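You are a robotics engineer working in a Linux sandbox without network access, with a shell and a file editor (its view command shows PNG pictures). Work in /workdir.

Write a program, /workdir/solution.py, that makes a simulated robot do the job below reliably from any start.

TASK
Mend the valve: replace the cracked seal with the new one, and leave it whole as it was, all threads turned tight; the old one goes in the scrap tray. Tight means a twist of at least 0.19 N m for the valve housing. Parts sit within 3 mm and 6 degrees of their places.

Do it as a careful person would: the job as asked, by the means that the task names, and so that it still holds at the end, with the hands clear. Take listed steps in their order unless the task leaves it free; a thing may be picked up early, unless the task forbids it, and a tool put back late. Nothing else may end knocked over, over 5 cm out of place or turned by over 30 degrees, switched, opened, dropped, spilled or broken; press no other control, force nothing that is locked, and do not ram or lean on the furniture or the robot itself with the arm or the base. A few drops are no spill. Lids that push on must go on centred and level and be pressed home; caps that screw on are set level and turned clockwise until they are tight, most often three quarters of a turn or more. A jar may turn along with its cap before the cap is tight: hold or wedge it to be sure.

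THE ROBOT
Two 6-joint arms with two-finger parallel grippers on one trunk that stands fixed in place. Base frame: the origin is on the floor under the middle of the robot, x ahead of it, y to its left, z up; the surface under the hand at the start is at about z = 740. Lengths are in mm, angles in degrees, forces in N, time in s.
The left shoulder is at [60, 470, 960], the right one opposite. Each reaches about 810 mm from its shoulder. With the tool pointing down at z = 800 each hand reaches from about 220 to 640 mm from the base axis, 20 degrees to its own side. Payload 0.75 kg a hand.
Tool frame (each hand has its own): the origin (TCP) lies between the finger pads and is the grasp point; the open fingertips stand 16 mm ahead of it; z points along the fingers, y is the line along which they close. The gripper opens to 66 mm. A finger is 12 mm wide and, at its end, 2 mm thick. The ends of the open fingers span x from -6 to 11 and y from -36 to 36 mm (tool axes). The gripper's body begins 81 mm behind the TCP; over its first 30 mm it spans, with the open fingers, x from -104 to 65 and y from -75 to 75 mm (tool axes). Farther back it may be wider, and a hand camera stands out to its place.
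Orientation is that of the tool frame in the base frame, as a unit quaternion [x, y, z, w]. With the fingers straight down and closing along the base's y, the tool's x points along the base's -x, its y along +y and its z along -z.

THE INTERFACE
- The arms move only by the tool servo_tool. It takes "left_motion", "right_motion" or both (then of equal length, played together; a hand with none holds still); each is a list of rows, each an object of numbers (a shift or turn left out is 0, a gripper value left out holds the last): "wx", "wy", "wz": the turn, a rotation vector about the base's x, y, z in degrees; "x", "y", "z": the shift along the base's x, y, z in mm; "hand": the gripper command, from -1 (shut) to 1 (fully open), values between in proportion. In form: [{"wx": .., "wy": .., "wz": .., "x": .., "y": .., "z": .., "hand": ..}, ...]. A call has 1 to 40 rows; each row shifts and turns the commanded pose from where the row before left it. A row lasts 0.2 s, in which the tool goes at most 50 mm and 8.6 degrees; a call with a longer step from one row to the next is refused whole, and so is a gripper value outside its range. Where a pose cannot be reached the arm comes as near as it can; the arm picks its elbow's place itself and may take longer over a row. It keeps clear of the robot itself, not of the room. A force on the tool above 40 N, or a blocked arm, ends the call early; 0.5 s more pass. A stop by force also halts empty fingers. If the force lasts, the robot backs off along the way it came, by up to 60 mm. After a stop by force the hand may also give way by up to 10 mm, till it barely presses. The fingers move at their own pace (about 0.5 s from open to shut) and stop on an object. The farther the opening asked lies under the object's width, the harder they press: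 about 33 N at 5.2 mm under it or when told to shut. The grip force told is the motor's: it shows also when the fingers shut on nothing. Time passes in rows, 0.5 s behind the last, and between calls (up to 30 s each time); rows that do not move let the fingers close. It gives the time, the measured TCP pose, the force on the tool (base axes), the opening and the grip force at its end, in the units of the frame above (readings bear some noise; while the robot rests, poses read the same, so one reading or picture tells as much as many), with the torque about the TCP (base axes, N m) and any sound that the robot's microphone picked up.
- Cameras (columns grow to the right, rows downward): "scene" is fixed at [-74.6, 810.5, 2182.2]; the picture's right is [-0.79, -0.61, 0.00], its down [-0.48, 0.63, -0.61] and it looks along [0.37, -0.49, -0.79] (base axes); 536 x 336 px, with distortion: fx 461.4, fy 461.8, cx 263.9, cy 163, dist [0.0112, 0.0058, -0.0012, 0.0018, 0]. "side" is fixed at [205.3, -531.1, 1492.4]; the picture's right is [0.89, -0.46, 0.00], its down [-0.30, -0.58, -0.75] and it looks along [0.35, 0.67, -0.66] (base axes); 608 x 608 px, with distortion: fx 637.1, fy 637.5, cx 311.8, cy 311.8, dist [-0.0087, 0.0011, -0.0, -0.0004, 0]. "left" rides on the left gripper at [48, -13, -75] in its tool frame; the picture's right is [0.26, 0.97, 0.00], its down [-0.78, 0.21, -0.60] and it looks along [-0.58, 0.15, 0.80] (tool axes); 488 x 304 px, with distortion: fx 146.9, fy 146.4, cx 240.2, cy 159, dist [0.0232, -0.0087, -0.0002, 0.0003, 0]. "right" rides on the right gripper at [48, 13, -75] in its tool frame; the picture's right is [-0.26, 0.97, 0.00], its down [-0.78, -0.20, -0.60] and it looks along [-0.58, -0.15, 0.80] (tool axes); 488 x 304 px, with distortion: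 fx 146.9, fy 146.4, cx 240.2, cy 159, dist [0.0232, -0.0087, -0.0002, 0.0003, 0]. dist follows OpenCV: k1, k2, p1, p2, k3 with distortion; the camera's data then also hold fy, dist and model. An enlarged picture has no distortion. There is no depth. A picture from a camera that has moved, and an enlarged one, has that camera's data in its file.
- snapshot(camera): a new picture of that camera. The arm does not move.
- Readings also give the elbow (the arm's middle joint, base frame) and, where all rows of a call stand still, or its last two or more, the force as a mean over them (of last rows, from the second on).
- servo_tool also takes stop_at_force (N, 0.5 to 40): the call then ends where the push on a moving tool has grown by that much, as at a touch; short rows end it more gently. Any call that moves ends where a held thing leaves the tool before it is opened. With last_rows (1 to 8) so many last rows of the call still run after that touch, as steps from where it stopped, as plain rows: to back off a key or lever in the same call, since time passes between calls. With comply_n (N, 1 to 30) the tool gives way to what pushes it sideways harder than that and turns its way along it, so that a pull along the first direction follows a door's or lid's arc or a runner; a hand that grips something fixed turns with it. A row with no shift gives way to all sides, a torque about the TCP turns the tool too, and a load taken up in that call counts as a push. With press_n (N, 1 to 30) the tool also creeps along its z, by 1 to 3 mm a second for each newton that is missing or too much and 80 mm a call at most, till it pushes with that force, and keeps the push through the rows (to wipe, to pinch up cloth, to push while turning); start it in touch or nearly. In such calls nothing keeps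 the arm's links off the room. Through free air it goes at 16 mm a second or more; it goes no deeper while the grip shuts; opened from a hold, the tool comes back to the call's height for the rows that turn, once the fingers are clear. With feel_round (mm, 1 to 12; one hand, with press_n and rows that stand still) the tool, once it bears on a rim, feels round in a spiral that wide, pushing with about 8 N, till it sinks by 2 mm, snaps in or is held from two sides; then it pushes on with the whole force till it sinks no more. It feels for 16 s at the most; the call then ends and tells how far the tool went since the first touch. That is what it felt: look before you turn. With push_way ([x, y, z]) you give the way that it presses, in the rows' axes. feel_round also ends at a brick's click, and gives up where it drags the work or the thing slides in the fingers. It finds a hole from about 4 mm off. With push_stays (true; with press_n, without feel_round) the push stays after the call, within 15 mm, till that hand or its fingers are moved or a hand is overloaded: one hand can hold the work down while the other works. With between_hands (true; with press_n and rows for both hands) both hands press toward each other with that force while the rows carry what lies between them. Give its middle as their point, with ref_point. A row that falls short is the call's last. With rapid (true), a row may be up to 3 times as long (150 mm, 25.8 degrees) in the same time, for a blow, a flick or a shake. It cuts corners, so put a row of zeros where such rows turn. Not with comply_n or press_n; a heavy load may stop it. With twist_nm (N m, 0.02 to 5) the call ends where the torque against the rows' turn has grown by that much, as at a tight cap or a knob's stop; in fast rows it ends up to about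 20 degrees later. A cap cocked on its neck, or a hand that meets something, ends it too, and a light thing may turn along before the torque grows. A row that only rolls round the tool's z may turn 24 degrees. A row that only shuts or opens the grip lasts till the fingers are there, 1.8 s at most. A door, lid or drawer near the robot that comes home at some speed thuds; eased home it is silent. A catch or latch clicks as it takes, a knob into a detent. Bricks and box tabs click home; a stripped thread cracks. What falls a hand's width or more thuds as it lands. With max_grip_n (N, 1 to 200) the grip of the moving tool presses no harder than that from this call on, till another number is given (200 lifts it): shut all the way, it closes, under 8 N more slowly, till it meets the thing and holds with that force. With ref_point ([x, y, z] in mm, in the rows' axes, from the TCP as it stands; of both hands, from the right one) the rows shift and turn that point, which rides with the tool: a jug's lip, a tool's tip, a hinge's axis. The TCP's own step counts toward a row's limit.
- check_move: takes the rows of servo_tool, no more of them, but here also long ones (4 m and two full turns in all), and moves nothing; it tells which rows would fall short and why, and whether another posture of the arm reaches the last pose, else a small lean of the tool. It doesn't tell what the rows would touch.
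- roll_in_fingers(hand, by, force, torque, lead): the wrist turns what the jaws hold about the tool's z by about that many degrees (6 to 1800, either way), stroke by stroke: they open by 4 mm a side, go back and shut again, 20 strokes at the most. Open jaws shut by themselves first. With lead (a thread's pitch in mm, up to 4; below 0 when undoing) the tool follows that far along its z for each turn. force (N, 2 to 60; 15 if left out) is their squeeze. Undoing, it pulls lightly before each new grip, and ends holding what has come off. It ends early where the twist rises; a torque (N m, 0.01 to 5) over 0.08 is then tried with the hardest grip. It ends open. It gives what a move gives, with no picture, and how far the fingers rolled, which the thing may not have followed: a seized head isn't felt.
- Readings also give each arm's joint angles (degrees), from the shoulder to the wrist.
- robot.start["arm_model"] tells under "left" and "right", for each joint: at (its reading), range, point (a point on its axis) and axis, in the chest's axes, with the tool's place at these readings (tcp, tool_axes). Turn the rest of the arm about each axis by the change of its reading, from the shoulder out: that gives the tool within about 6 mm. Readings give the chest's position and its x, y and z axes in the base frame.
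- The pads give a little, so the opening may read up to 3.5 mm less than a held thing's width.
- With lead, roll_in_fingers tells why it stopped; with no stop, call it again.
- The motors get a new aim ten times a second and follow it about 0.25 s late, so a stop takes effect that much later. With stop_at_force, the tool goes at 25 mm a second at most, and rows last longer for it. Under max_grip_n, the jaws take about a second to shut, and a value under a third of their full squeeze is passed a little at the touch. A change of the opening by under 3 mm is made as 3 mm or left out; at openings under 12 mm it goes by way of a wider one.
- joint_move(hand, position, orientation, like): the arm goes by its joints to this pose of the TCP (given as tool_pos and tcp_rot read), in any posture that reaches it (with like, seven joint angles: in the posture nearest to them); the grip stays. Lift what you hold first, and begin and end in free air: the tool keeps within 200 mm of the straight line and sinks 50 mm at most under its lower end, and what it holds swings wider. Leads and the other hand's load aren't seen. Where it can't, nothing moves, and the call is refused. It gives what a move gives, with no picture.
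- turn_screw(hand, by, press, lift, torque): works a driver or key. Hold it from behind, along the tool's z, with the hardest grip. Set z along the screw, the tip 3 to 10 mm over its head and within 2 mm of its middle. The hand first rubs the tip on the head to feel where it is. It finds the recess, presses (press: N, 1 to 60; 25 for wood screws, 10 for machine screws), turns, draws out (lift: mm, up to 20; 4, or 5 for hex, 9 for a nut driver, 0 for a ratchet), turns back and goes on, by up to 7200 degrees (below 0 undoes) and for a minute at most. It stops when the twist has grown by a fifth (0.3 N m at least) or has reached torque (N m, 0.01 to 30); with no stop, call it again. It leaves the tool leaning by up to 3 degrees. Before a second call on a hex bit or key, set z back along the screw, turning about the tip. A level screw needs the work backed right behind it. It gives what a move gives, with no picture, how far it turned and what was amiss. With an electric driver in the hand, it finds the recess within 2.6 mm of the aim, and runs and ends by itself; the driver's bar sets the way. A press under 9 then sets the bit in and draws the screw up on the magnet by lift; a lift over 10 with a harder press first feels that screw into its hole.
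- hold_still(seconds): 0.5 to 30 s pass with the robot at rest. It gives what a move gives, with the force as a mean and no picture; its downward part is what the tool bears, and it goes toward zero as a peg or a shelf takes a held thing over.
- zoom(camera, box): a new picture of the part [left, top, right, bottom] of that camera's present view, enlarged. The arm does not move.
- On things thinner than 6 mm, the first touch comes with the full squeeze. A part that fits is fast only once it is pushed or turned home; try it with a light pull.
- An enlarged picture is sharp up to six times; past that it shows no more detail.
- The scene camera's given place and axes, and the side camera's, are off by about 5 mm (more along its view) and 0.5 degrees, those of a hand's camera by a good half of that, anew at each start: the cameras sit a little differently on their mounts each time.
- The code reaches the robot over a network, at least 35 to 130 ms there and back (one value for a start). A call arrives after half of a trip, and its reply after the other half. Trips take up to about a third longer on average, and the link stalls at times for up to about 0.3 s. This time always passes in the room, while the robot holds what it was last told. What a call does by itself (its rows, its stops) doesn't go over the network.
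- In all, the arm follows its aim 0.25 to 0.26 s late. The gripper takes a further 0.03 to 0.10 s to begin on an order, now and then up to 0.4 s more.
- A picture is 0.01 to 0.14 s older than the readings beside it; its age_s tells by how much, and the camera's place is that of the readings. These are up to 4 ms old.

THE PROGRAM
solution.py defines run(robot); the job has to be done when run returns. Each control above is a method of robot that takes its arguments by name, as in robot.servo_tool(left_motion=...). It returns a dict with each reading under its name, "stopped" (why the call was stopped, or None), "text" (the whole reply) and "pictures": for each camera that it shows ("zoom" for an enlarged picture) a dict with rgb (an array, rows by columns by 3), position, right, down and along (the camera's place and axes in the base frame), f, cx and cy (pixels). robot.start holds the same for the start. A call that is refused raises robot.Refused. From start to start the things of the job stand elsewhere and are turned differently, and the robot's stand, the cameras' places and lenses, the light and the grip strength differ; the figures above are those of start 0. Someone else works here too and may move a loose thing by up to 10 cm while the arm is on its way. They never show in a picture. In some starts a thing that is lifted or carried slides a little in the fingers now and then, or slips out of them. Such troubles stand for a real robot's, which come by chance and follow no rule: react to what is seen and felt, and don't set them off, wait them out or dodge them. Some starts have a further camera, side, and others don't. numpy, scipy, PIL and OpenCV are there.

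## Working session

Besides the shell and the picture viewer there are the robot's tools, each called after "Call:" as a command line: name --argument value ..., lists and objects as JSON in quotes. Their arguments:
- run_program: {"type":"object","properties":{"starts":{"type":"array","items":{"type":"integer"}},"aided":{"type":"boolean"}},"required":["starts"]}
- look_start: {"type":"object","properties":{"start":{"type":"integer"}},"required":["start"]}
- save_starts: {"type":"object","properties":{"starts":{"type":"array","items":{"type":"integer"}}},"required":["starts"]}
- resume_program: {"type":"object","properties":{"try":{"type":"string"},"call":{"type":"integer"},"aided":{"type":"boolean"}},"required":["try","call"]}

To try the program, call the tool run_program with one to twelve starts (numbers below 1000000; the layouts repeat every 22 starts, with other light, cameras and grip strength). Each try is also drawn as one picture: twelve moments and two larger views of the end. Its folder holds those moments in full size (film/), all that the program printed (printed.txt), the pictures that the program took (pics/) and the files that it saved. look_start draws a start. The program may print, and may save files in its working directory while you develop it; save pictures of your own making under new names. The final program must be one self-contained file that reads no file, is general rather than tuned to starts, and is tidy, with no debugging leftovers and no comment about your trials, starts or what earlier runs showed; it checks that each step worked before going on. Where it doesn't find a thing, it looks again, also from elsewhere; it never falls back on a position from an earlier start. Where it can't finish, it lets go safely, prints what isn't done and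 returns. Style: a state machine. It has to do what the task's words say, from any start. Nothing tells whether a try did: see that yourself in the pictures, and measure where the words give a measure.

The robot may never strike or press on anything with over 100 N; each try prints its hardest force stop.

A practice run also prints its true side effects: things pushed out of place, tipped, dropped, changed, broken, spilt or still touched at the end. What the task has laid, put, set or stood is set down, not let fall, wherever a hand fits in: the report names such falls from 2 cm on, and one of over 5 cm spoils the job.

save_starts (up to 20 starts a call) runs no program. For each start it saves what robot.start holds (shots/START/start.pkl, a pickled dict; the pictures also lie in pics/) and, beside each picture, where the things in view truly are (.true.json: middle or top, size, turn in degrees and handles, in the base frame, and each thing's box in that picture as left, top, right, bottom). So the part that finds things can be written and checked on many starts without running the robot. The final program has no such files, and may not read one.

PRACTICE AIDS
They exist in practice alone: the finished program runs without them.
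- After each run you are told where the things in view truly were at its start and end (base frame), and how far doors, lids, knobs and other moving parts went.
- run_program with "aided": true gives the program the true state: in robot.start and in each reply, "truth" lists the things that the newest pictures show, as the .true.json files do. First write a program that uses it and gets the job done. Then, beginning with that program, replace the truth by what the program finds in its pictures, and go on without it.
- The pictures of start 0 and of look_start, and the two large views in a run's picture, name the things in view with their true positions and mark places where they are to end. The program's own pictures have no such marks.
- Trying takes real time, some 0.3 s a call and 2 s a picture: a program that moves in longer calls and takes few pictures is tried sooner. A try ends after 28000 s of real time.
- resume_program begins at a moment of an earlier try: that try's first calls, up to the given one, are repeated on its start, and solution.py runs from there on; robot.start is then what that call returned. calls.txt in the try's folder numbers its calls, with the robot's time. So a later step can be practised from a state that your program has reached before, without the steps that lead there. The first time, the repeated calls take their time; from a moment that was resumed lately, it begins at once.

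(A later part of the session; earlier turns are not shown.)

View /workdir/runs/003_start0/pics/001_zoom.png

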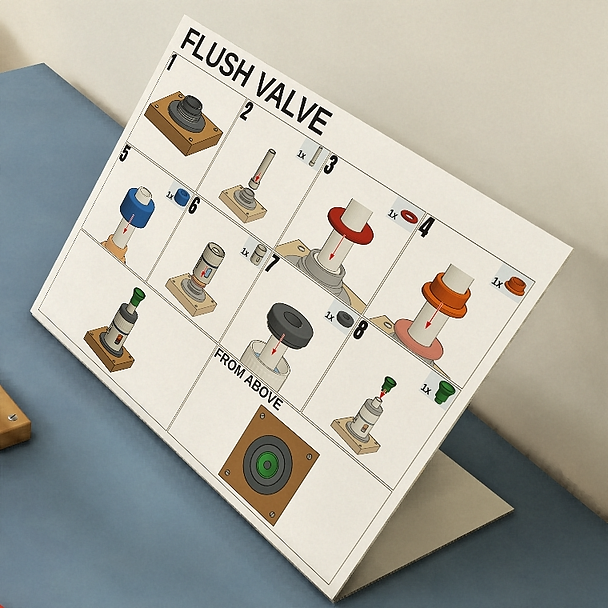

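View /workdir/runs/003_start0/pics/002_zoom.png

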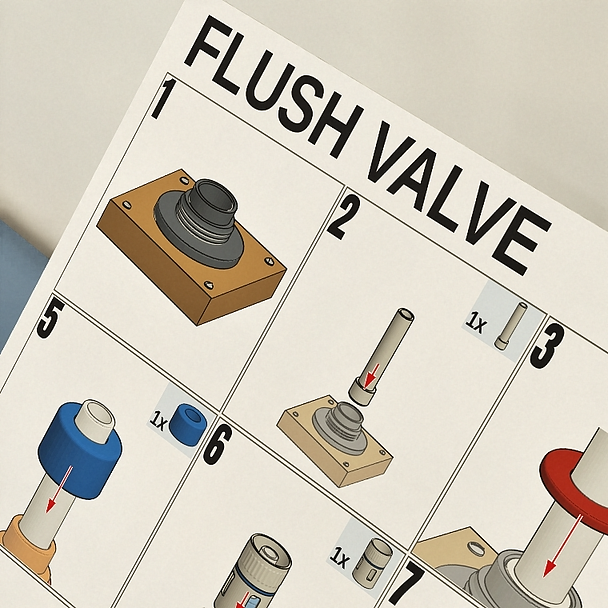

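View /workdir/runs/003_start0/pics/003_zoom.png

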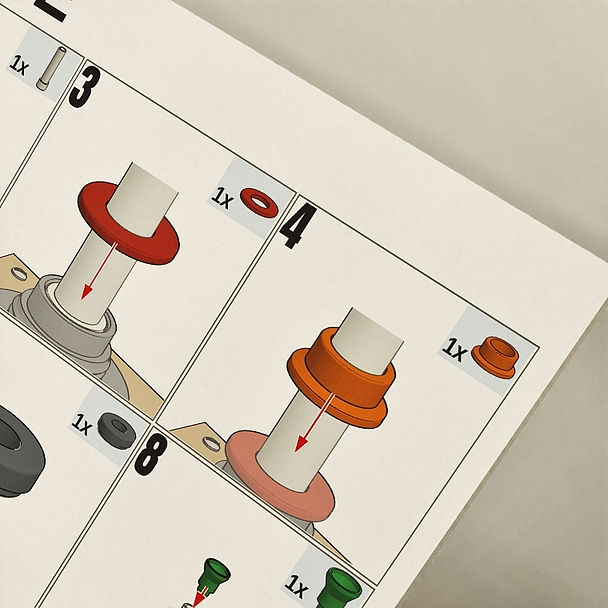

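View /workdir/runs/003_start0/pics/004_zoom.png

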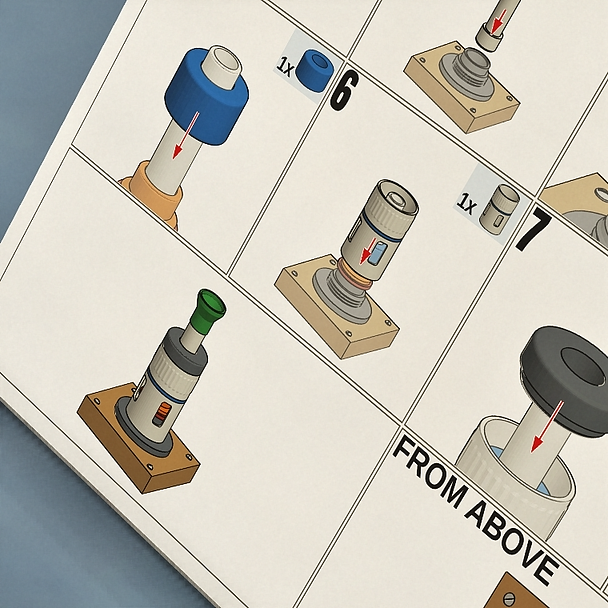

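View /workdir/runs/003_start0/pics/005_zoom.png

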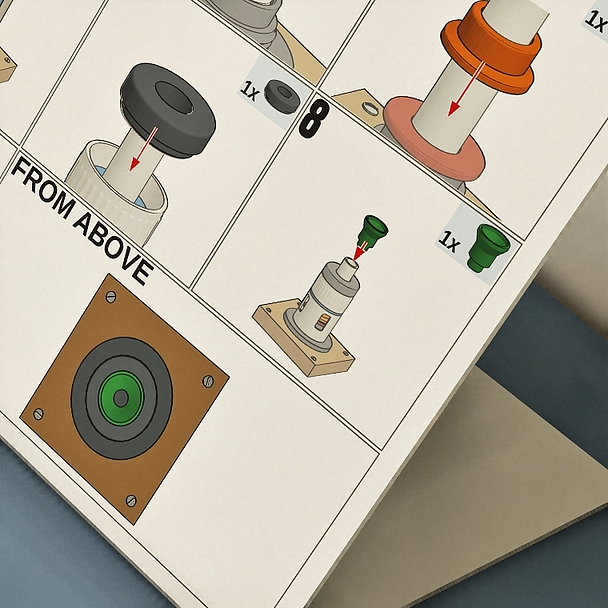

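View /workdir/runs/003_start0/pics/006_zoom.png

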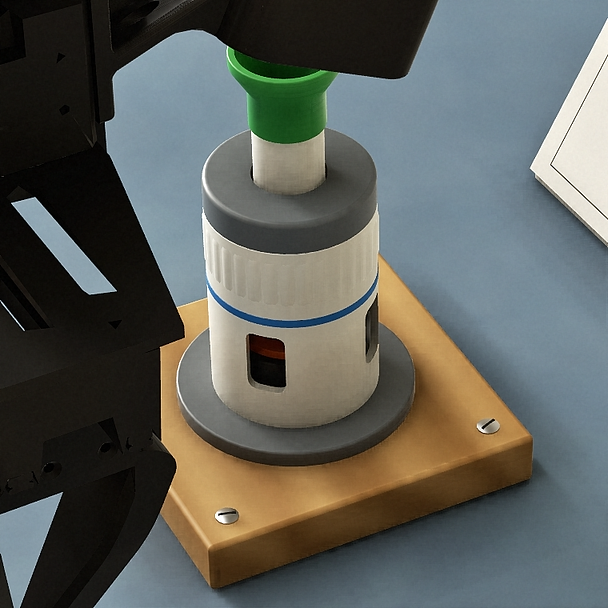

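View /workdir/runs/003_start0/pics/007_zoom.png

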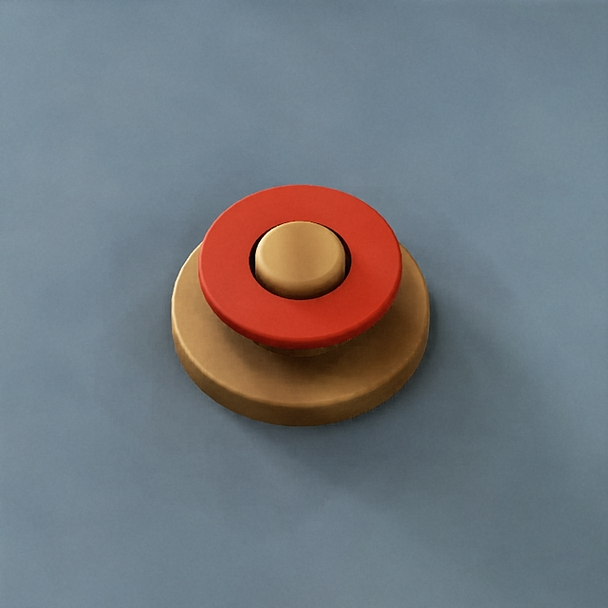

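```bash
cd /workdir; python3 -c "
import cv2,numpy as np
ims=[cv2.resize(cv2.imread(f'shots/{s}/pics/000_side.png'),(300,300),interpolation=cv2.INTER_AREA) for s in range(22)]
ims+= [np.zeros_like(ims[0])]*2
cv2.imwrite('pics/all_side.png',np.vstack([np.hstack(ims[i*6:i*6+6]) for i in range(4)]))
ims=[cv2.resize(cv2.imread(f'shots/{s}/pics/000_scene.png'),(400,250),interpolation=cv2.INTER_AREA) for s in range(22)]
ims+= [np.zeros_like(ims[0])]*2
cv2.imwrite('pics/all_scene.png',np.vstack([np.hstack(ims[i*4:i*4+4]) for i in range(6)]))
"
```

```text
(no output)
```

View /workdir/pics/all_side.png

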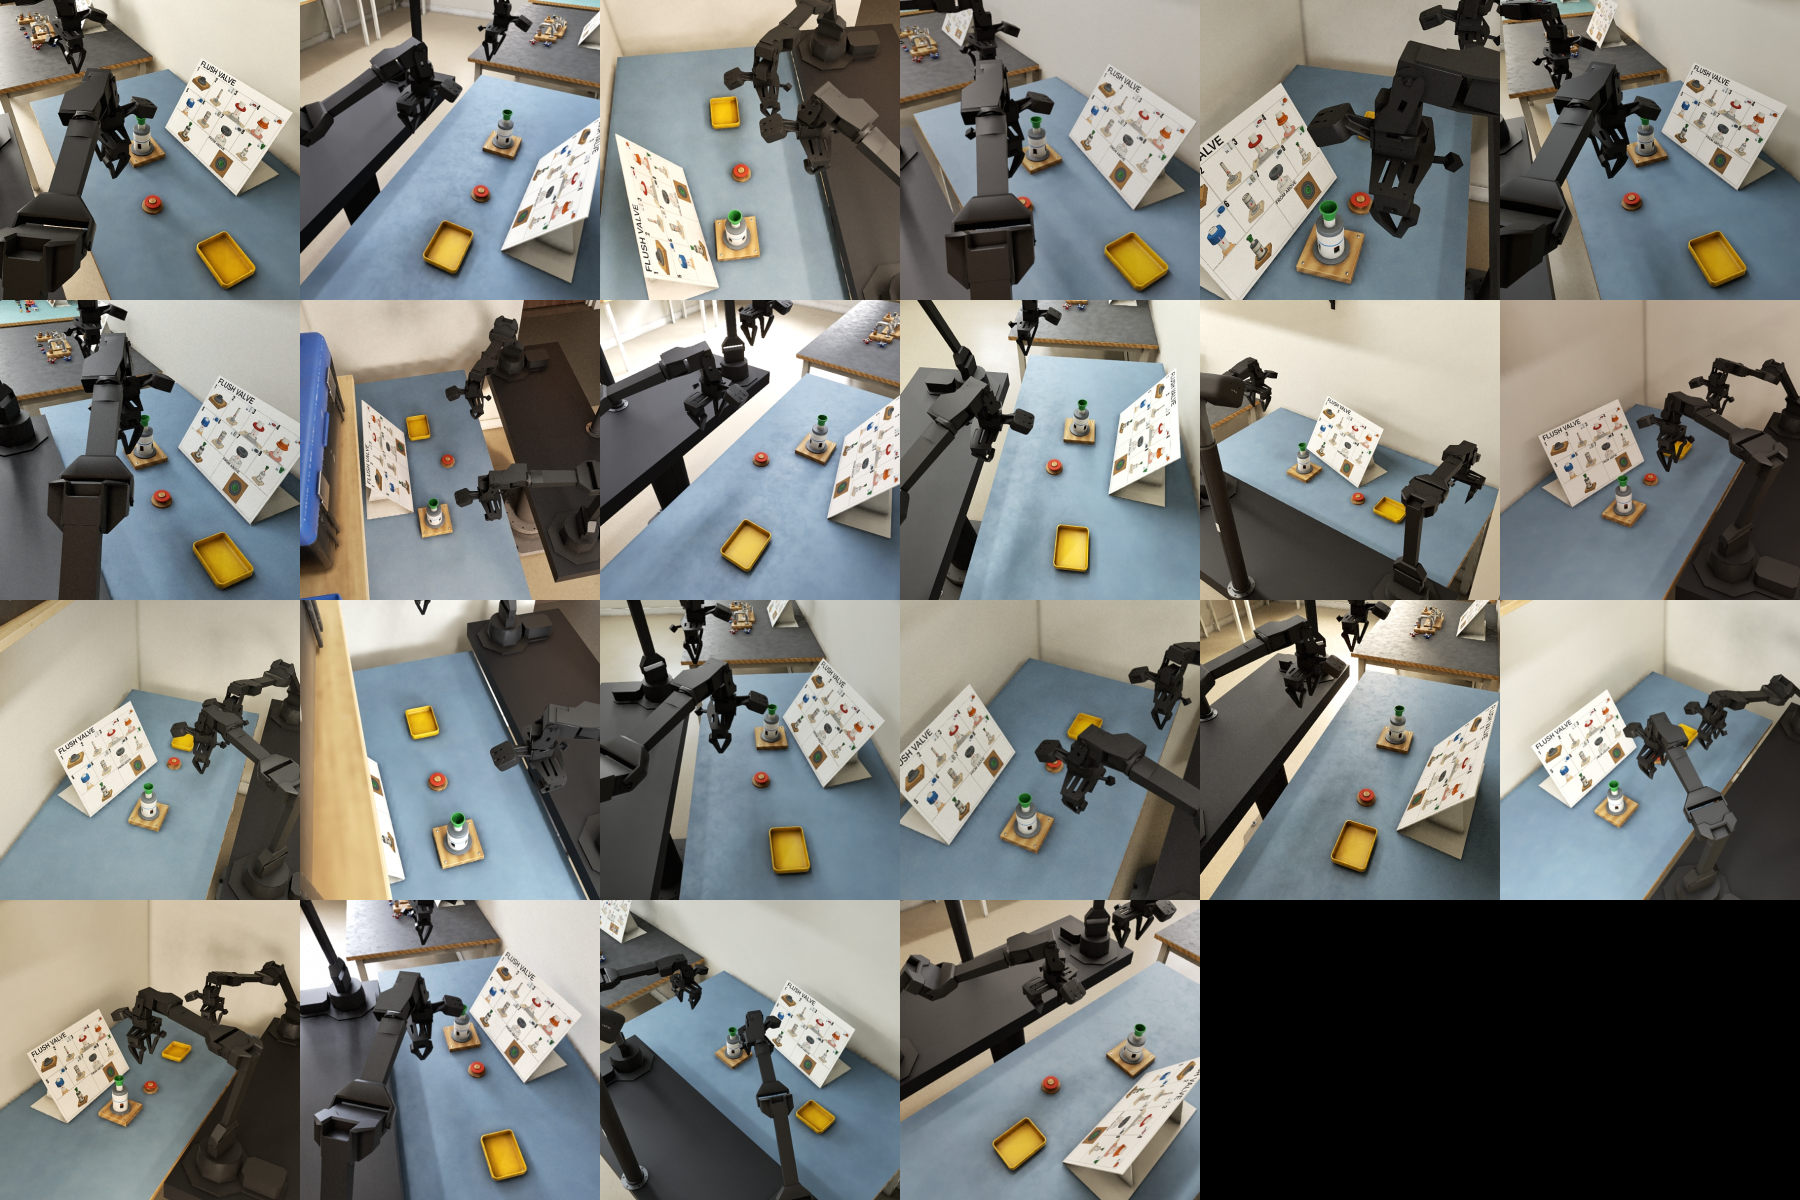

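View /workdir/pics/all_scene.png

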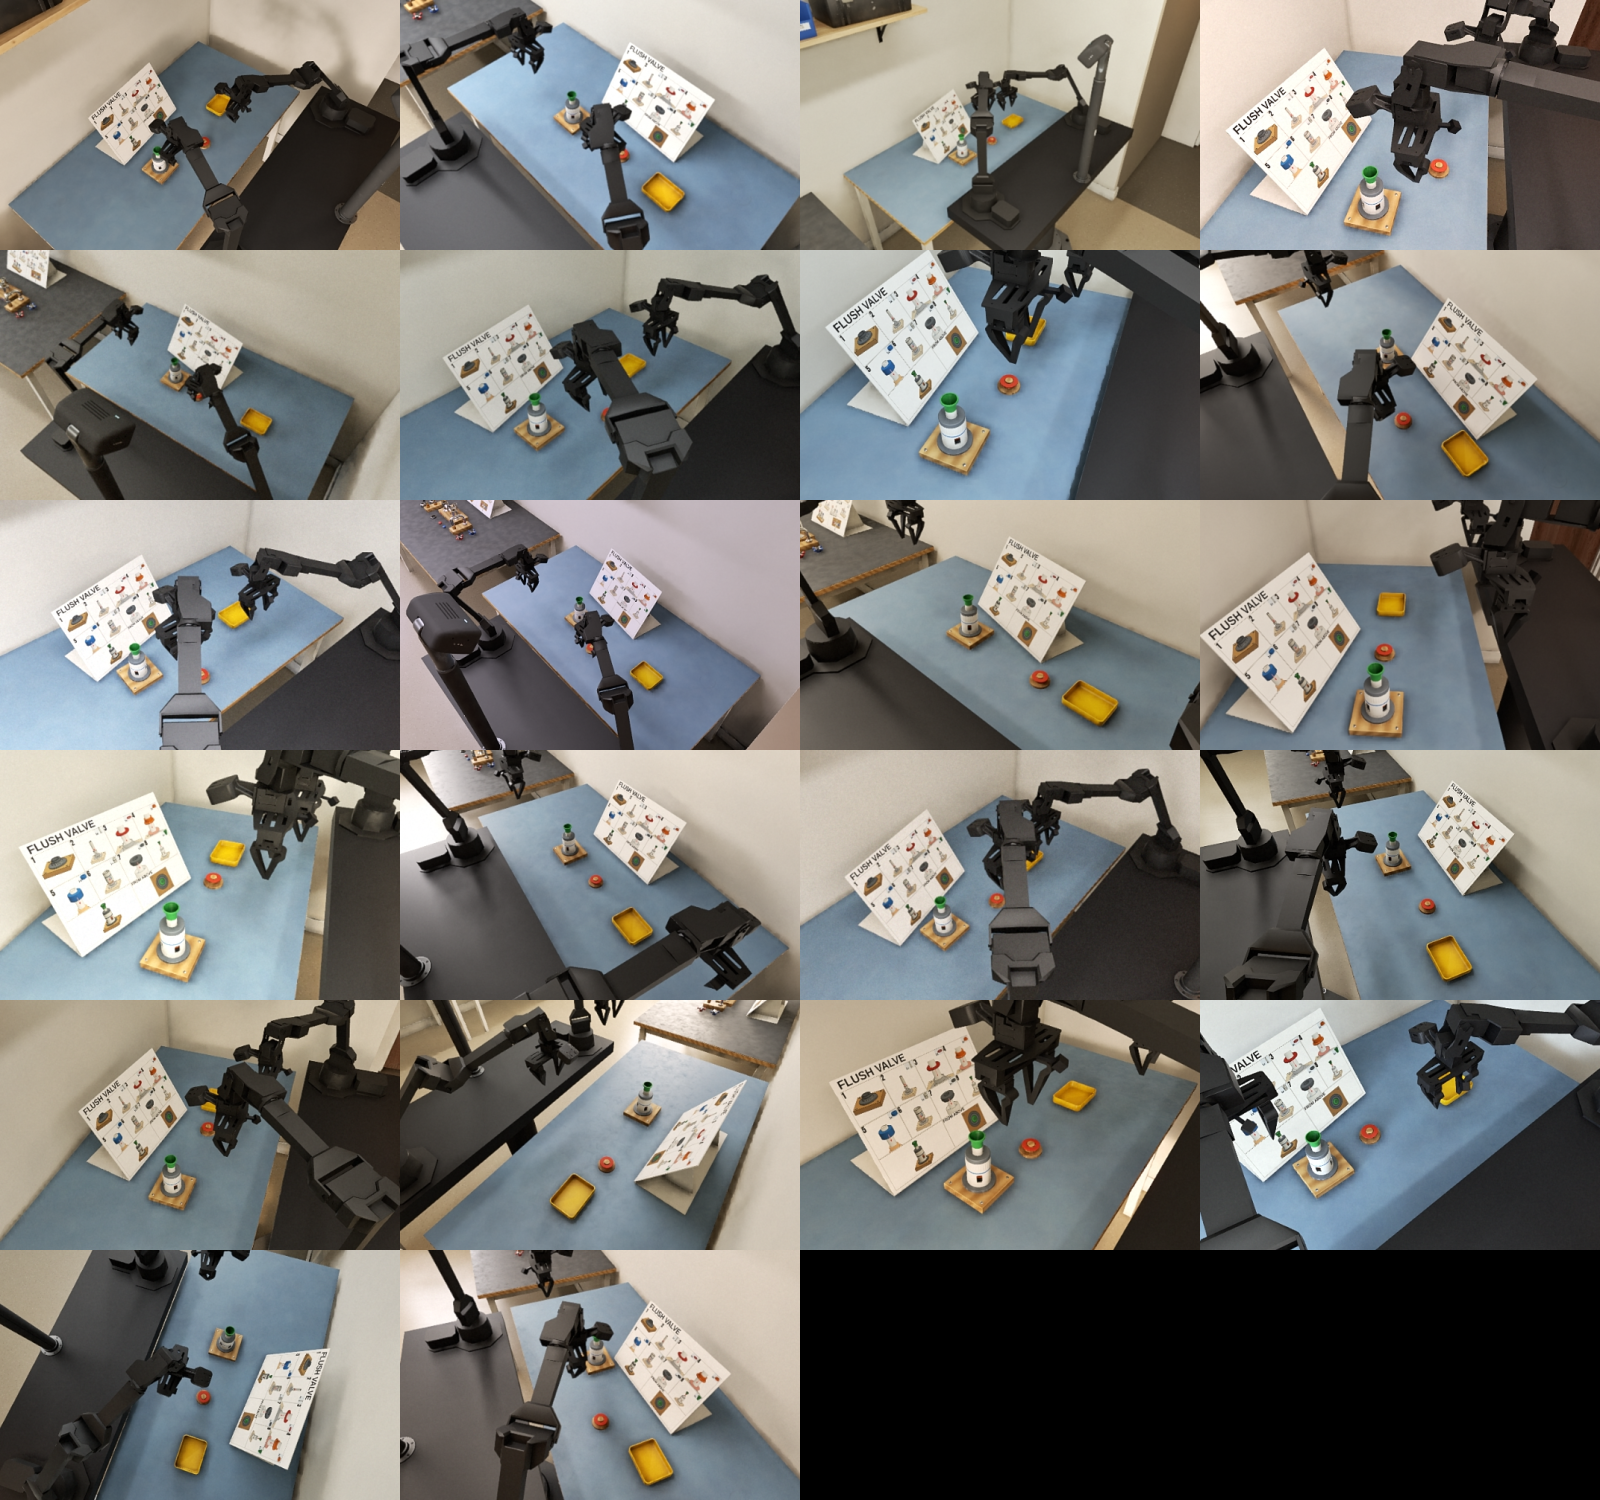

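```bash
cd /workdir; cat > dev.py <<'E'
import numpy as np, cv2, json, pickle, glob
def load_pic(path):
    d=json.load(open(path[:-4]+'.json'))
    for k in ('position','right','down','along','dist'):
        if k in d: d[k]=np.array(d[k],float)
    d['rgb']=cv2.imread(path)[:,:,::-1].copy()
    return d
def project(p,P):
    P=np.asarray(P,float)
    R=np.stack([p['right'],p['down'],p['along']])
    c=(P-p['position'])@R.T
    x=c[...,0]/c[...,2];y=c[...,1]/c[...,2]
    if 'dist' in p:
        k1,k2,p1,p2,k3=p['dist'];r2=x*x+y*y;g=1+k1*r2+k2*r2*r2+k3*r2**3
        x,y=x*g+2*p1*x*y+p2*(r2+2*x*x),y*g+p1*(r2+2*y*y)+2*p2*x*y
    return np.stack([p['f']*x+p['cx'],p.get('fy',p['f'])*y+p['cy']],-1)
def ortho(p,z,x0,x1,y0,y1,res):
    X,Y=np.meshgrid(np.arange(x1,x0,-res),np.arange(y1,y0,-res),indexing='ij')
    uv=project(p,np.stack([X,Y,np.full(X.shape,z)],-1)).astype(np.float32)
    return cv2.remap(p['rgb'],uv[...,0],uv[...,1],cv2.INTER_LINEAR)
E
python3 -c "
from dev import *
ims=[]
for s in range(22):
    d=pickle.load(open(f'shots/{s}/start.pkl','rb'))
    o=ortho(d['pictures']['scene'],740,100,1000,-700,900,4)[:,:,::-1].copy()
    for x in range(200,1000,100): cv2.line(o,(0,(1000-x)//4),(8,(1000-x)//4),(0,0,255),1)
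    for x in (300,):cv2.line(o,(0,(1000-x)//4),(400,(1000-x)//4),(0,0,255),1)
    for y in (0,600):cv2.line(o,((900-y)//4,0),((900-y)//4,300),(0,255,255),1)
    cv2.putText(o,str(s),(10,20),0,0.7,(0,255,0),2)
    ims.append(o)
ims+= [np.zeros_like(ims[0])]*2
cv2.imwrite('pics/all_ortho.png',np.vstack([np.hstack(ims[i*4:i*4+4]) for i in range(6)]))
"
```

```text
(no output)
```

View /workdir/pics/all_ortho.png

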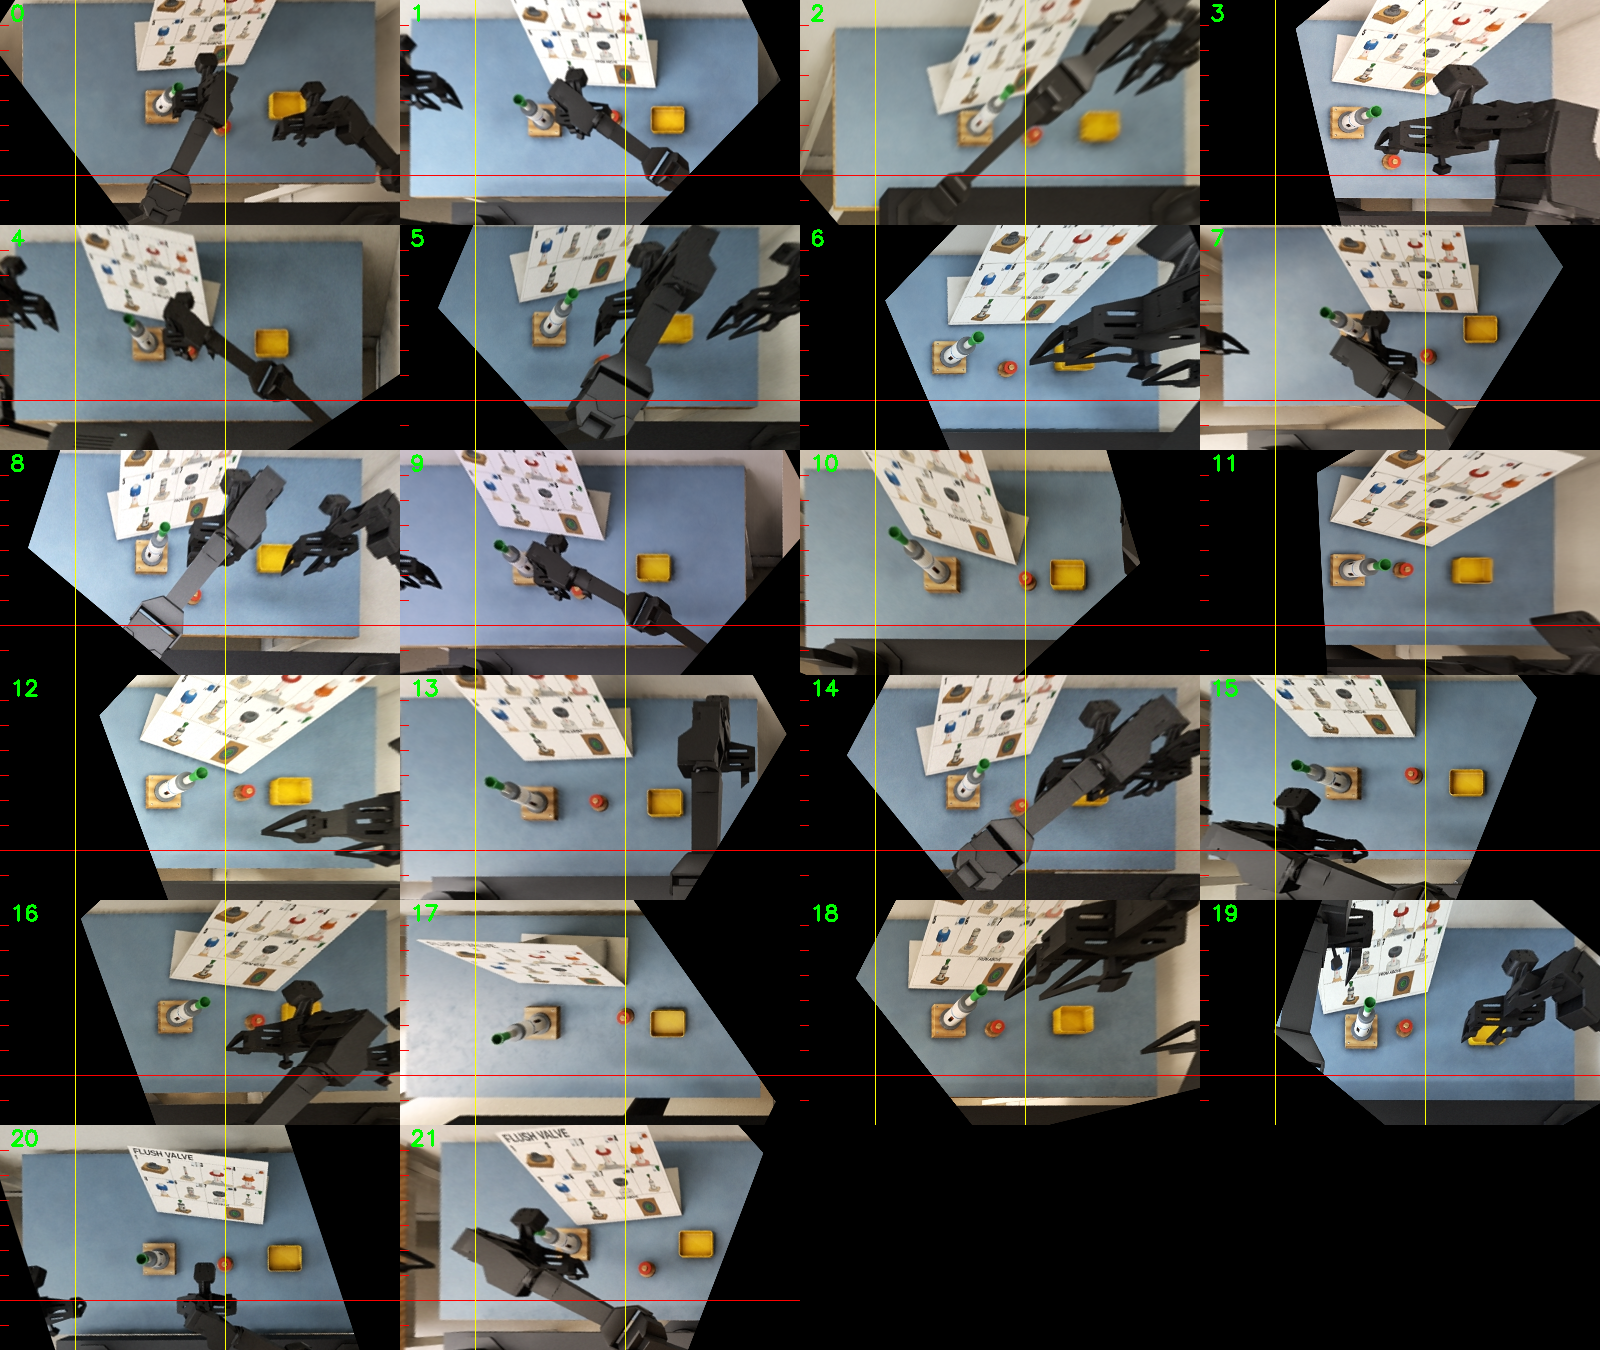

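```bash
cd /workdir; cat > solution.py <<'E'
import numpy as np, pickle, os, time
from scipy.spatial.transform import Rotation as Rot
def show(tag,r):
    e=(Rot.from_quat(r['left_tcp_rot'])*Rot.from_quat([0,1,0,0]).inv()).as_rotvec(degrees=True).round(2)
    print(tag,r['t'],r['left_tool_pos'],e,r['left_wrist_force'],r['left_moment'],r['left_gripper_width'],r['left_finger_force'],r['left_joint angles'],r['stopped'],list(r.get('pictures',{})))
def run(robot):
    print(os.getcwd(), os.listdir('.'))
    s=robot.start; show('start',s); print(s['truth'])
    def mv(d,n,**k):
        r=robot.servo_tool(left_motion=[dict(x=d[0]/n,y=d[1]/n,z=d[2]/n)]*n,**k); return r
    r=mv([0,0,0],2); show('zero',r); print(r['text']); print(r.keys())
    p=np.array(s['left_tool_pos']); goal=np.array([570,260,980.])
    r=mv(goal-p,10); show('moved to %s'%goal,r)
    r=mv([0,0,0],2); show('zero',r)
    r=mv([0,0,0],2); show('zero',r)
    r=robot.snapshot(camera='left'); print(r['text']); print(r.get('truth'))
    for i in range(6):
        r=mv([1,0,0],1); show('x+1',r)
    for i in range(6):
        r=mv([-1,0,0],1); show('x-1',r)
    for i in range(6):
        r=mv([0,1,0],1); show('y+1',r)
    for i in range(6):
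        r=mv([0,-1,0],1); show('y-1',r)
    for i in range(6):
        r=mv([0,0,1],1); show('z+1',r)
    for i in range(6):
        r=mv([0,0,-1],1); show('z-1',r)
    r=mv([0,0,-40],4); show('down40',r)
    r=robot.snapshot(camera='left')
    r=robot.zoom(camera='left',box=[160,60,320,220]); print(r['text'])
    r=robot.zoom(camera='left',box=[120,80,360,230]); print(r['text'],r['pictures']['zoom']['rgb'].shape)
    r=robot.zoom(camera='side',box=[200,150,380,350])
    r=robot.servo_tool(left_motion=[dict(hand=-1)]); show('shut',r)
    r=robot.snapshot(camera='left')
    r=robot.hold_still(seconds=1); show('still',r); print(r['text'])
    r=robot.check_move(left_motion=[dict(x=200)]); print(r['text'], r.keys())
E
```

```text
(no output)
```

Call:
run_program --starts '[0]' --aided true

```text
start 0: the program ran to its end; ended at 37 s after 50 calls; force stops 0; side effects: none; picture: runs/004_start0/film.png
truly, at the start (base frame, mm): valve piston middle [570.0, 260.0, 822.0], turned -90.0 degrees; new seal middle [489.0, 21.0, 762.0], turned -112.0 degrees; backing collar middle [570.0, 260.0, 799.0], turned -90.0 degrees; valve housing middle [570.0, 260.0, 804.0], turned -90.0 degrees; housing lid middle [570.0, 260.0, 845.0], turned -90.0 degrees; overflow funnel middle [570.0, 260.0, 884.0], turned -90.0 degrees; scrap top [570.0, -230.0, 744.0], turned -90.0 degrees; seal stand middle [489.0, 21.0, 753.0], turned -112.0 degrees; scrap tray middle [570.0, -230.0, 752.0], turned -90.0 degrees
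truly, at the end (base frame, mm): valve piston middle [570.0, 260.0, 822.0], turned -90.0 degrees; new seal middle [489.0, 21.0, 762.0], turned -112.0 degrees; backing collar middle [570.0, 260.0, 799.0], turned -90.0 degrees; valve housing middle [570.0, 260.0, 804.0], turned -90.0 degrees; housing lid middle [570.0, 260.0, 845.0], turned -90.0 degrees; overflow funnel middle [570.0, 260.0, 884.0], turned -90.0 degrees; cracked seal middle [570.0, 260.0, 789.0], turned -90.0 degrees; scrap top [570.0, -230.0, 744.0], turned -90.0 degrees; leaflet middle [824.0, 149.0, 873.0], turned -87.0 degrees; seal stand middle [489.0, 21.0, 753.0], turned -112.0 degrees; scrap tray middle [570.0, -230.0, 752.0], turned -90.0 degrees
.1 [22.3, 46.9, 0.0, 32.9, -0.1, 101.6, 22.2] None []
z-1 29.1 [568.9, 261.5, 974.5] [0.57 1.26 0.  ] [-3.8, 1.0, -2.0] [0.0, -0.09, -0.03] 66.0 0.1 [22.3, 46.9, 0.0, 33.0, -0.1, 101.6, 22.2] None []
z-1 29.9 [568.9, 261.5, 974.5] [0.57 1.26 0.  ] [8.4, -3.3, 3.0] [0.09, 0.24, -0.01] 66.0 0.0 [22.3, 46.9, 0.0, 33.0, -0.1, 101.5, 22.2] None []
z-1 30.6 [569.1, 261.2, 973.1] [0.57 1.26 0.  ] [18.3, -6.9, 6.2] [0.15, 0.37, -0.01] 66.0 0.1 [22.3, 46.8, 0.0, 33.5, -0.1, 101.2, 22.2] None []
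z-1 31.4 [569.1, 261.2, 972.7] [0.57 1.26 0.  ] [16.1, -5.1, 5.4] [0.13, 0.36, -0.05] 66.0 0.0 [22.3, 46.8, 0.0, 33.5, -0.1, 101.1, 22.2] None []
z-1 32.1 [569.4, 261.1, 971.3] [0.57 1.15 0.  ] [18.0, -6.4, 6.1] [0.13, 0.37, -0.03] 66.0 0.1 [22.3, 46.8, 0.0, 33.8, -0.1, 100.8, 22.2] None []
z-1 32.9 [569.5, 261.1, 971.2] [0.57 1.15 0.  ] [17.7, -7.0, 5.7] [0.17, 0.37, 0.02] 66.0 0.0 [22.3, 46.7, 0.0, 33.9, -0.1, 100.7, 22.2] None []
down40 34.2 [567.2, 262.0, 920.8] [1.03 2.18 0.  ] [26.6, -10.4, 2.4] [0.13, 0.38, -0.02] 66.0 0.0 [22.3, 45.9, 0.0, 45.2, -0.1, 91.3, 22.2] None []
1.93 times; it has an f, cx and cy of its own
2.06 times; it has an f, cx and cy of its own (308, 488, 3)
shut 35.5 [567.0, 261.8, 920.0] [1.03 2.18 0.  ] [9.2, -4.1, -3.1] [-0.06, -0.11, -0.03] 0.0 26.6 [22.3, 45.8, 0.0, 45.4, -0.1, 91.2, 22.2] None []
still 37.1 [567.1, 261.7, 920.5] [ 1.03  2.18 -0.11] [10.3, -4.0, -2.3] [-0.09, -0.09, 0.02] 0.0 24.9 [22.3, 45.8, 0.0, 45.4, -0.1, 91.2, 22.2] None []
t: 37.1
left_tool_pos: [567.1, 261.7, 920.5]
left_tcp_rot: [0.001, 1.0, 0.009, -0.019]
left_wrist_force: [10.3, -4.0, -2.3]
left_mean force: [10.26, -3.83, -2.47]
left_moment: [-0.09, -0.09, 0.02]
left_gripper_width: 0.0
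left_finger_force: 24.9
left_joint angles: [22.3, 45.8, 0.0, 45.4, -0.1, 91.2, 22.2]
left_elbow: [296.8, 371.8, 1126.1]
right_tool_pos: [353.0, -30.7, 1023.9]
right_tcp_rot: [-0.001, 1.0, -0.005, -0.004]
right_wrist_force: [-1.1, -0.8, -1.1]
right_mean force: [-0.93, -1.28, -0.36]
right_moment: [0.04, -0.03, -0.03]
right_gripper_width: 66.0
right_finger_force: 0.1
right_joint angles: [56.3, 40.4, 0.0, 35.5, 0.0, 104.9, 56.1]
right_elbow: [193.1, -271.2, 1150.0]
chest position: [-0.1, 0.2, 959.8]
chest axes: [[1.0, 0.0, 0.0], [0.0, 1.0, 0.0], [0.0, 0.0, 1.0]]
left hand would fall short: row 1 (row 1: the arm is stretched; short by 170.0 mm and 0.0 degrees; no clear posture reaches the last pose from here) dict_keys(['stopped', 'text', 'left hand would fall short', 'truth', 'pictures'])
```

```bash
cd /workdir; cut -c1-260 runs/004_start0/printed.txt | head -90; ls runs/004_start0/pics/*.png
```

```text
/workdir/runs/004_start0 ['.link', 'solution.py', 'printed.txt', 'pics']
start 0.0 [390.6, 324.3, 1102.1] [0.34 0.57 0.  ] [-0.7, -0.1, -1.1] [-0.04, -0.08, 0.01] 66.0 0.0 [23.8, 1.4, 0.0, 80.3, -0.1, 99.0, 23.8] None ['scene', 'right', 'left', 'side']
[{'name': 'valve piston', 'centre': [570.0, 260.0, 822.0], 'size': [32.0, 32.0, 106.0], 'yaw': -90.0, 'tilt': 0, 'foot_top_z': [769.0, 875.0]}, {'name': 'new seal', 'centre': [489.0, 21.0, 762.0], 'size': [50.0, 50.0, 4.0], 'yaw': -112.0, 'tilt': 0, 'foot_top_
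zero 1.0 [390.8, 324.2, 1102.1] [0.34 0.57 0.  ] [2.0, -1.9, 1.9] [0.12, 0.16, 0.02] 66.0 0.1 [23.8, 1.4, 0.0, 80.3, -0.1, 99.0, 23.8] None []
t: 1.0
left_tool_pos: [390.8, 324.2, 1102.1]
left_tcp_rot: [0.0, 1.0, 0.003, -0.005]
left_wrist_force: [2.0, -1.9, 1.9]
left_mean force: [2.03, -1.76, 2.36]
left_moment: [0.12, 0.16, 0.02]
left_gripper_width: 66.0
left_finger_force: 0.1
left_joint angles: [23.8, 1.4, 0.0, 80.3, -0.1, 99.0, 23.8]
left_elbow: [120.8, 442.9, 1258.0]
right_tool_pos: [352.8, -31.2, 1022.7]
right_tcp_rot: [-0.001, 1.0, -0.006, -0.005]
right_wrist_force: [-4.9, -7.4, -3.4]
right_mean force: [-4.53, -6.57, -3.66]
right_moment: [0.07, -0.03, 0.0]
right_gripper_width: 66.0
right_finger_force: 0.2
right_joint angles: [56.3, 40.3, 0.0, 35.8, 0.0, 104.8, 56.1]
right_elbow: [193.1, -271.2, 1150.0]
left joints allow a turn about the tool's z of: [190.0, -150.0]
chest position: [-0.1, 0.2, 959.8]
chest axes: [[1.0, 0.0, 0.0], [0.0, 1.0, 0.0], [0.0, 0.0, 1.0]]
dict_keys(['stopped', 'text', 't', 'left_tool_pos', 'left_tcp_rot', 'left_wrist_force', 'left_mean force', 'left_moment', 'left_gripper_width', 'left_finger_force', 'left_joint angles', 'left_elbow', 'right_tool_pos', 'right_tcp_rot', 'right_wrist_force', 'rig
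moved to [570. 260. 980.] 3.6 [567.3, 259.5, 979.3] [0.34 0.46 0.11] [-25.0, 10.2, -8.4] [-0.14, -0.41, 0.02] 66.0 0.1 [22.6, 45.4, 0.0, 34.8, -0.1, 100.3, 22.6] None []
zero 4.6 [567.3, 259.6, 979.3] [0.34 0.46 0.11] [-21.6, 7.8, -6.3] [-0.05, -0.16, 0.03] 66.0 0.1 [22.6, 45.4, 0.0, 34.8, -0.1, 100.3, 22.6] None []
zero 5.5 [567.4, 259.6, 979.3] [0.34 0.46 0.11] [-18.5, 6.9, -5.2] [-0.05, -0.17, 0.02] 66.0 0.0 [22.5, 45.4, 0.0, 34.8, -0.1, 100.3, 22.6] None []
taken
[{'name': 'valve piston', 'centre': [570.0, 260.0, 822.0], 'size': [32.0, 32.0, 106.0], 'yaw': -90.0, 'tilt': 0, 'foot_top_z': [769.0, 875.0]}, {'name': 'new seal', 'centre': [489.0, 21.0, 762.0], 'size': [50.0, 50.0, 4.0], 'yaw': -112.0, 'tilt': 0, 'foot_top_
x+1 6.4 [568.7, 259.7, 978.7] [0.34 0.46 0.  ] [-25.8, 10.0, -8.4] [-0.14, -0.37, 0.02] 66.0 0.0 [22.5, 45.8, 0.0, 34.2, -0.1, 100.5, 22.5] None []
x+1 7.1 [569.4, 260.1, 978.9] [0.34 0.46 0.11] [-26.4, 11.1, -7.8] [-0.15, -0.41, 0.07] 66.0 0.0 [22.4, 46.1, 0.0, 33.7, -0.1, 100.7, 22.4] None []
x+1 8.0 [570.4, 259.9, 978.5] [0.23 0.46 0.11] [-26.8, 10.6, -8.2] [-0.12, -0.37, 0.02] 66.0 0.0 [22.4, 46.5, 0.0, 33.0, -0.1, 101.0, 22.4] None []
x+1 8.7 [571.1, 259.8, 977.8] [0.23 0.34 0.11] [-26.3, 10.2, -7.9] [-0.13, -0.4, 0.02] 66.0 0.0 [22.4, 46.8, 0.0, 32.5, -0.1, 101.1, 22.4] None []
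x+1 9.5 [571.9, 259.6, 978.6] [0.23 0.34 0.11] [-26.6, 9.8, -8.1] [-0.09, -0.38, 0.06] 66.0 0.1 [22.4, 47.3, 0.0, 31.5, -0.1, 101.7, 22.4] None []
x+1 10.2 [573.8, 260.3, 978.6] [0.34 0.46 0.11] [-25.6, 10.6, -7.7] [-0.13, -0.36, 0.03] 66.0 0.0 [22.3, 48.2, 0.0, 29.7, -0.1, 102.6, 22.3] None []
x-1 10.9 [573.2, 260.5, 977.1] [0.46 0.57 0.11] [11.0, -4.4, 6.5] [0.17, 0.37, 0.04] 66.0 0.0 [22.2, 48.1, 0.0, 30.3, -0.1, 102.4, 22.3] None []
x-1 11.7 [572.6, 260.7, 972.9] [0.46 1.03 0.11] [14.8, -6.4, 6.6] [0.15, 0.34, -0.01] 66.0 0.1 [22.2, 47.9, 0.0, 31.3, -0.1, 101.8, 22.3] None []
x-1 12.6 [571.5, 261.2, 969.3] [0.69 1.38 0.11] [20.2, -8.5, 6.4] [0.16, 0.36, 0.02] 66.0 0.1 [22.2, 47.8, 0.0, 32.2, -0.1, 101.5, 22.3] None []
x-1 13.3 [570.4, 261.5, 965.3] [0.8  1.83 0.11] [25.1, -9.7, 5.3] [0.13, 0.36, -0.03] 66.0 0.1 [22.2, 47.7, 0.0, 33.2, -0.1, 101.1, 22.3] None []
x-1 14.1 [570.0, 261.8, 962.5] [0.92 1.95 0.11] [26.2, -11.0, 6.4] [0.16, 0.38, -0.02] 66.0 0.0 [22.2, 47.7, 0.0, 33.9, -0.1, 100.7, 22.3] None []
x-1 14.8 [569.5, 262.0, 960.2] [1.03 2.29 0.11] [29.3, -12.0, 5.3] [0.16, 0.36, -0.01] 66.0 0.1 [22.2, 47.6, 0.0, 34.5, -0.1, 100.4, 22.3] None []
y+1 15.6 [568.9, 262.2, 959.2] [1.15 2.41 0.11] [30.1, -11.1, 4.7] [0.13, 0.29, 0.04] 66.0 0.1 [22.3, 47.5, 0.0, 34.8, -0.1, 100.3, 22.3] None []
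y+1 16.3 [568.8, 262.2, 959.3] [1.15 2.29 0.11] [22.9, -9.4, 4.0] [0.11, 0.31, 0.02] 66.0 0.0 [22.3, 47.5, 0.0, 34.8, -0.1, 100.3, 22.3] None []
y+1 17.1 [568.4, 262.4, 958.9] [1.15 2.41 0.11] [31.0, -13.7, 5.7] [0.18, 0.36, 0.01] 66.0 0.0 [22.2, 47.3, 0.0, 35.3, -0.1, 100.0, 22.3] None []
y+1 17.8 [568.6, 263.3, 958.6] [1.15 2.41 0.11] [23.3, -10.6, 2.8] [0.09, 0.17, 0.03] 66.0 0.2 [22.1, 47.2, 0.0, 35.4, -0.1, 99.9, 22.2] None []
y+1 18.6 [568.5, 264.7, 959.3] [1.03 2.29 0.11] [29.3, -12.0, 4.6] [0.18, 0.35, 0.03] 66.0 0.1 [22.0, 46.8, 0.0, 36.1, -0.1, 99.7, 22.1] None []
y+1 19.4 [568.8, 265.5, 959.0] [1.03 2.29 0.11] [27.3, -11.2, 5.4] [0.21, 0.35, 0.03] 66.0 0.1 [21.9, 46.8, 0.0, 36.3, -0.1, 99.5, 22.0] None []
y-1 20.1 [568.9, 265.5, 959.2] [1.03 2.29 0.11] [7.1, -3.6, -3.0] [-0.04, -0.12, 0.05] 66.0 0.0 [21.9, 46.8, 0.0, 36.2, -0.1, 99.6, 22.0] None []
y-1 20.9 [568.8, 265.6, 959.4] [1.03 2.29 0.11] [24.8, -9.6, 3.3] [0.1, 0.26, 0.03] 66.0 0.0 [21.9, 46.7, 0.0, 36.3, -0.1, 99.5, 22.0] None []
y-1 21.6 [569.0, 264.7, 960.2] [1.03 2.06 0.  ] [-6.7, 2.8, -6.9] [-0.12, -0.3, -0.03] 66.0 0.0 [22.0, 46.8, 0.0, 36.0, -0.1, 99.6, 22.0] None []
y-1 22.3 [569.1, 264.5, 960.7] [0.92 2.06 0.  ] [-5.4, 2.2, -8.0] [-0.11, -0.34, -0.05] 66.0 0.1 [22.0, 46.7, 0.0, 36.0, -0.1, 99.6, 22.0] None []
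y-1 23.1 [569.2, 263.6, 963.7] [0.8  1.83 0.  ] [-9.9, 5.1, -7.5] [-0.17, -0.37, -0.04] 66.0 0.1 [22.1, 46.8, 0.0, 35.3, -0.1, 100.0, 22.0] None []
y-1 23.8 [568.9, 262.2, 965.2] [0.8  1.72 0.  ] [4.8, -1.6, -0.5] [0.0, -0.01, -0.05] 66.0 0.1 [22.3, 46.8, 0.0, 35.1, -0.1, 100.1, 22.2] None []
z+1 24.6 [568.9, 262.0, 965.4] [0.8  1.72 0.  ] [-7.7, 4.1, -6.4] [-0.13, -0.41, -0.01] 66.0 0.1 [22.3, 46.8, 0.0, 35.0, -0.1, 100.1, 22.2] None []
z+1 25.3 [569.2, 261.8, 968.8] [0.69 1.49 0.  ] [-12.3, 6.2, -6.8] [-0.14, -0.36, -0.02] 66.0 0.0 [22.3, 46.8, 0.0, 34.2, -0.1, 100.7, 22.2] None []
z+1 26.1 [569.9, 261.3, 972.6] [0.57 1.15 0.  ] [-16.1, 7.3, -8.0] [-0.15, -0.36, -0.03] 66.0 0.1 [22.3, 46.9, 0.0, 33.2, -0.1, 101.1, 22.2] None []
z+1 26.9 [569.8, 261.2, 973.9] [0.46 1.03 0.  ] [-4.2, 2.1, -3.1] [-0.11, -0.24, -0.04] 66.0 0.1 [22.3, 46.9, 0.0, 33.1, -0.1, 101.2, 22.2] None []
z+1 27.6 [569.4, 261.3, 974.0] [0.57 1.15 0.  ] [-14.5, 5.8, -6.8] [-0.13, -0.37, -0.03] 66.0 0.2 [22.3, 46.9, 0.0, 33.0, -0.1, 101.4, 22.2] None []
z+1 28.4 [569.0, 261.5, 974.3] [0.57 1.26 0.  ] [-13.4, 5.0, -7.7] [-0.15, -0.39, -0.04] 66.0 0.1 [22.3, 46.9, 0.0, 32.9, -0.1, 101.6, 22.2] None []
z-1 29.1 [568.9, 261.5, 974.5] [0.57 1.26 0.  ] [-3.8, 1.0, -2.0] [0.0, -0.09, -0.03] 66.0 0.1 [22.3, 46.9, 0.0, 33.0, -0.1, 101.6, 22.2] None []
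z-1 29.9 [568.9, 261.5, 974.5] [0.57 1.26 0.  ] [8.4, -3.3, 3.0] [0.09, 0.24, -0.01] 66.0 0.0 [22.3, 46.9, 0.0, 33.0, -0.1, 101.5, 22.2] None []
z-1 30.6 [569.1, 261.2, 973.1] [0.57 1.26 0.  ] [18.3, -6.9, 6.2] [0.15, 0.37, -0.01] 66.0 0.1 [22.3, 46.8, 0.0, 33.5, -0.1, 101.2, 22.2] None []
z-1 31.4 [569.1, 261.2, 972.7] [0.57 1.26 0.  ] [16.1, -5.1, 5.4] [0.13, 0.36, -0.05] 66.0 0.0 [22.3, 46.8, 0.0, 33.5, -0.1, 101.1, 22.2] None []
z-1 32.1 [569.4, 261.1, 971.3] [0.57 1.15 0.  ] [18.0, -6.4, 6.1] [0.13, 0.37, -0.03] 66.0 0.1 [22.3, 46.8, 0.0, 33.8, -0.1, 100.8, 22.2] None []
z-1 32.9 [569.5, 261.1, 971.2] [0.57 1.15 0.  ] [17.7, -7.0, 5.7] [0.17, 0.37, 0.02] 66.0 0.0 [22.3, 46.7, 0.0, 33.9, -0.1, 100.7, 22.2] None []
down40 34.2 [567.2, 262.0, 920.8] [1.03 2.18 0.  ] [26.6, -10.4, 2.4] [0.13, 0.38, -0.02] 66.0 0.0 [22.3, 45.9, 0.0, 45.2, -0.1, 91.3, 22.2] None []
1.93 times; it has an f, cx and cy of its own
2.06 times; it has an f, cx and cy of its own (308, 488, 3)
shut 35.5 [567.0, 261.8, 920.0] [1.03 2.18 0.  ] [9.2, -4.1, -3.1] [-0.06, -0.11, -0.03] 0.0 26.6 [22.3, 45.8, 0.0, 45.4, -0.1, 91.2, 22.2] None []
still 37.1 [567.1, 261.7, 920.5] [ 1.03  2.18 -0.11] [10.3, -4.0, -2.3] [-0.09, -0.09, 0.02] 0.0 24.9 [22.3, 45.8, 0.0, 45.4, -0.1, 91.2, 22.2] None []
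t: 37.1
left_tool_pos: [567.1, 261.7, 920.5]
left_tcp_rot: [0.001, 1.0, 0.009, -0.019]
left_wrist_force: [10.3, -4.0, -2.3]
left_mean force: [10.26, -3.83, -2.47]
left_moment: [-0.09, -0.09, 0.02]
left_gripper_width: 0.0
left_finger_force: 24.9
left_joint angles: [22.3, 45.8, 0.0, 45.4, -0.1, 91.2, 22.2]
left_elbow: [296.8, 371.8, 1126.1]
right_tool_pos: [353.0, -30.7, 1023.9]
right_tcp_rot: [-0.001, 1.0, -0.005, -0.004]
right_wrist_force: [-1.1, -0.8, -1.1]
right_mean force: [-0.93, -1.28, -0.36]
right_moment: [0.04, -0.03, -0.03]
right_gripper_width: 66.0
right_finger_force: 0.1
runs/004_start0/pics/000_left.png
runs/004_start0/pics/000_right.png
runs/004_start0/pics/000_scene.png
runs/004_start0/pics/000_side.png
runs/004_start0/pics/006_left.png
runs/004_start0/pics/049_left.png
runs/004_start0/pics/050_zoom.png
runs/004_start0/pics/051_zoom.png
runs/004_start0/pics/052_zoom.png
runs/004_start0/pics/054_left.png
```

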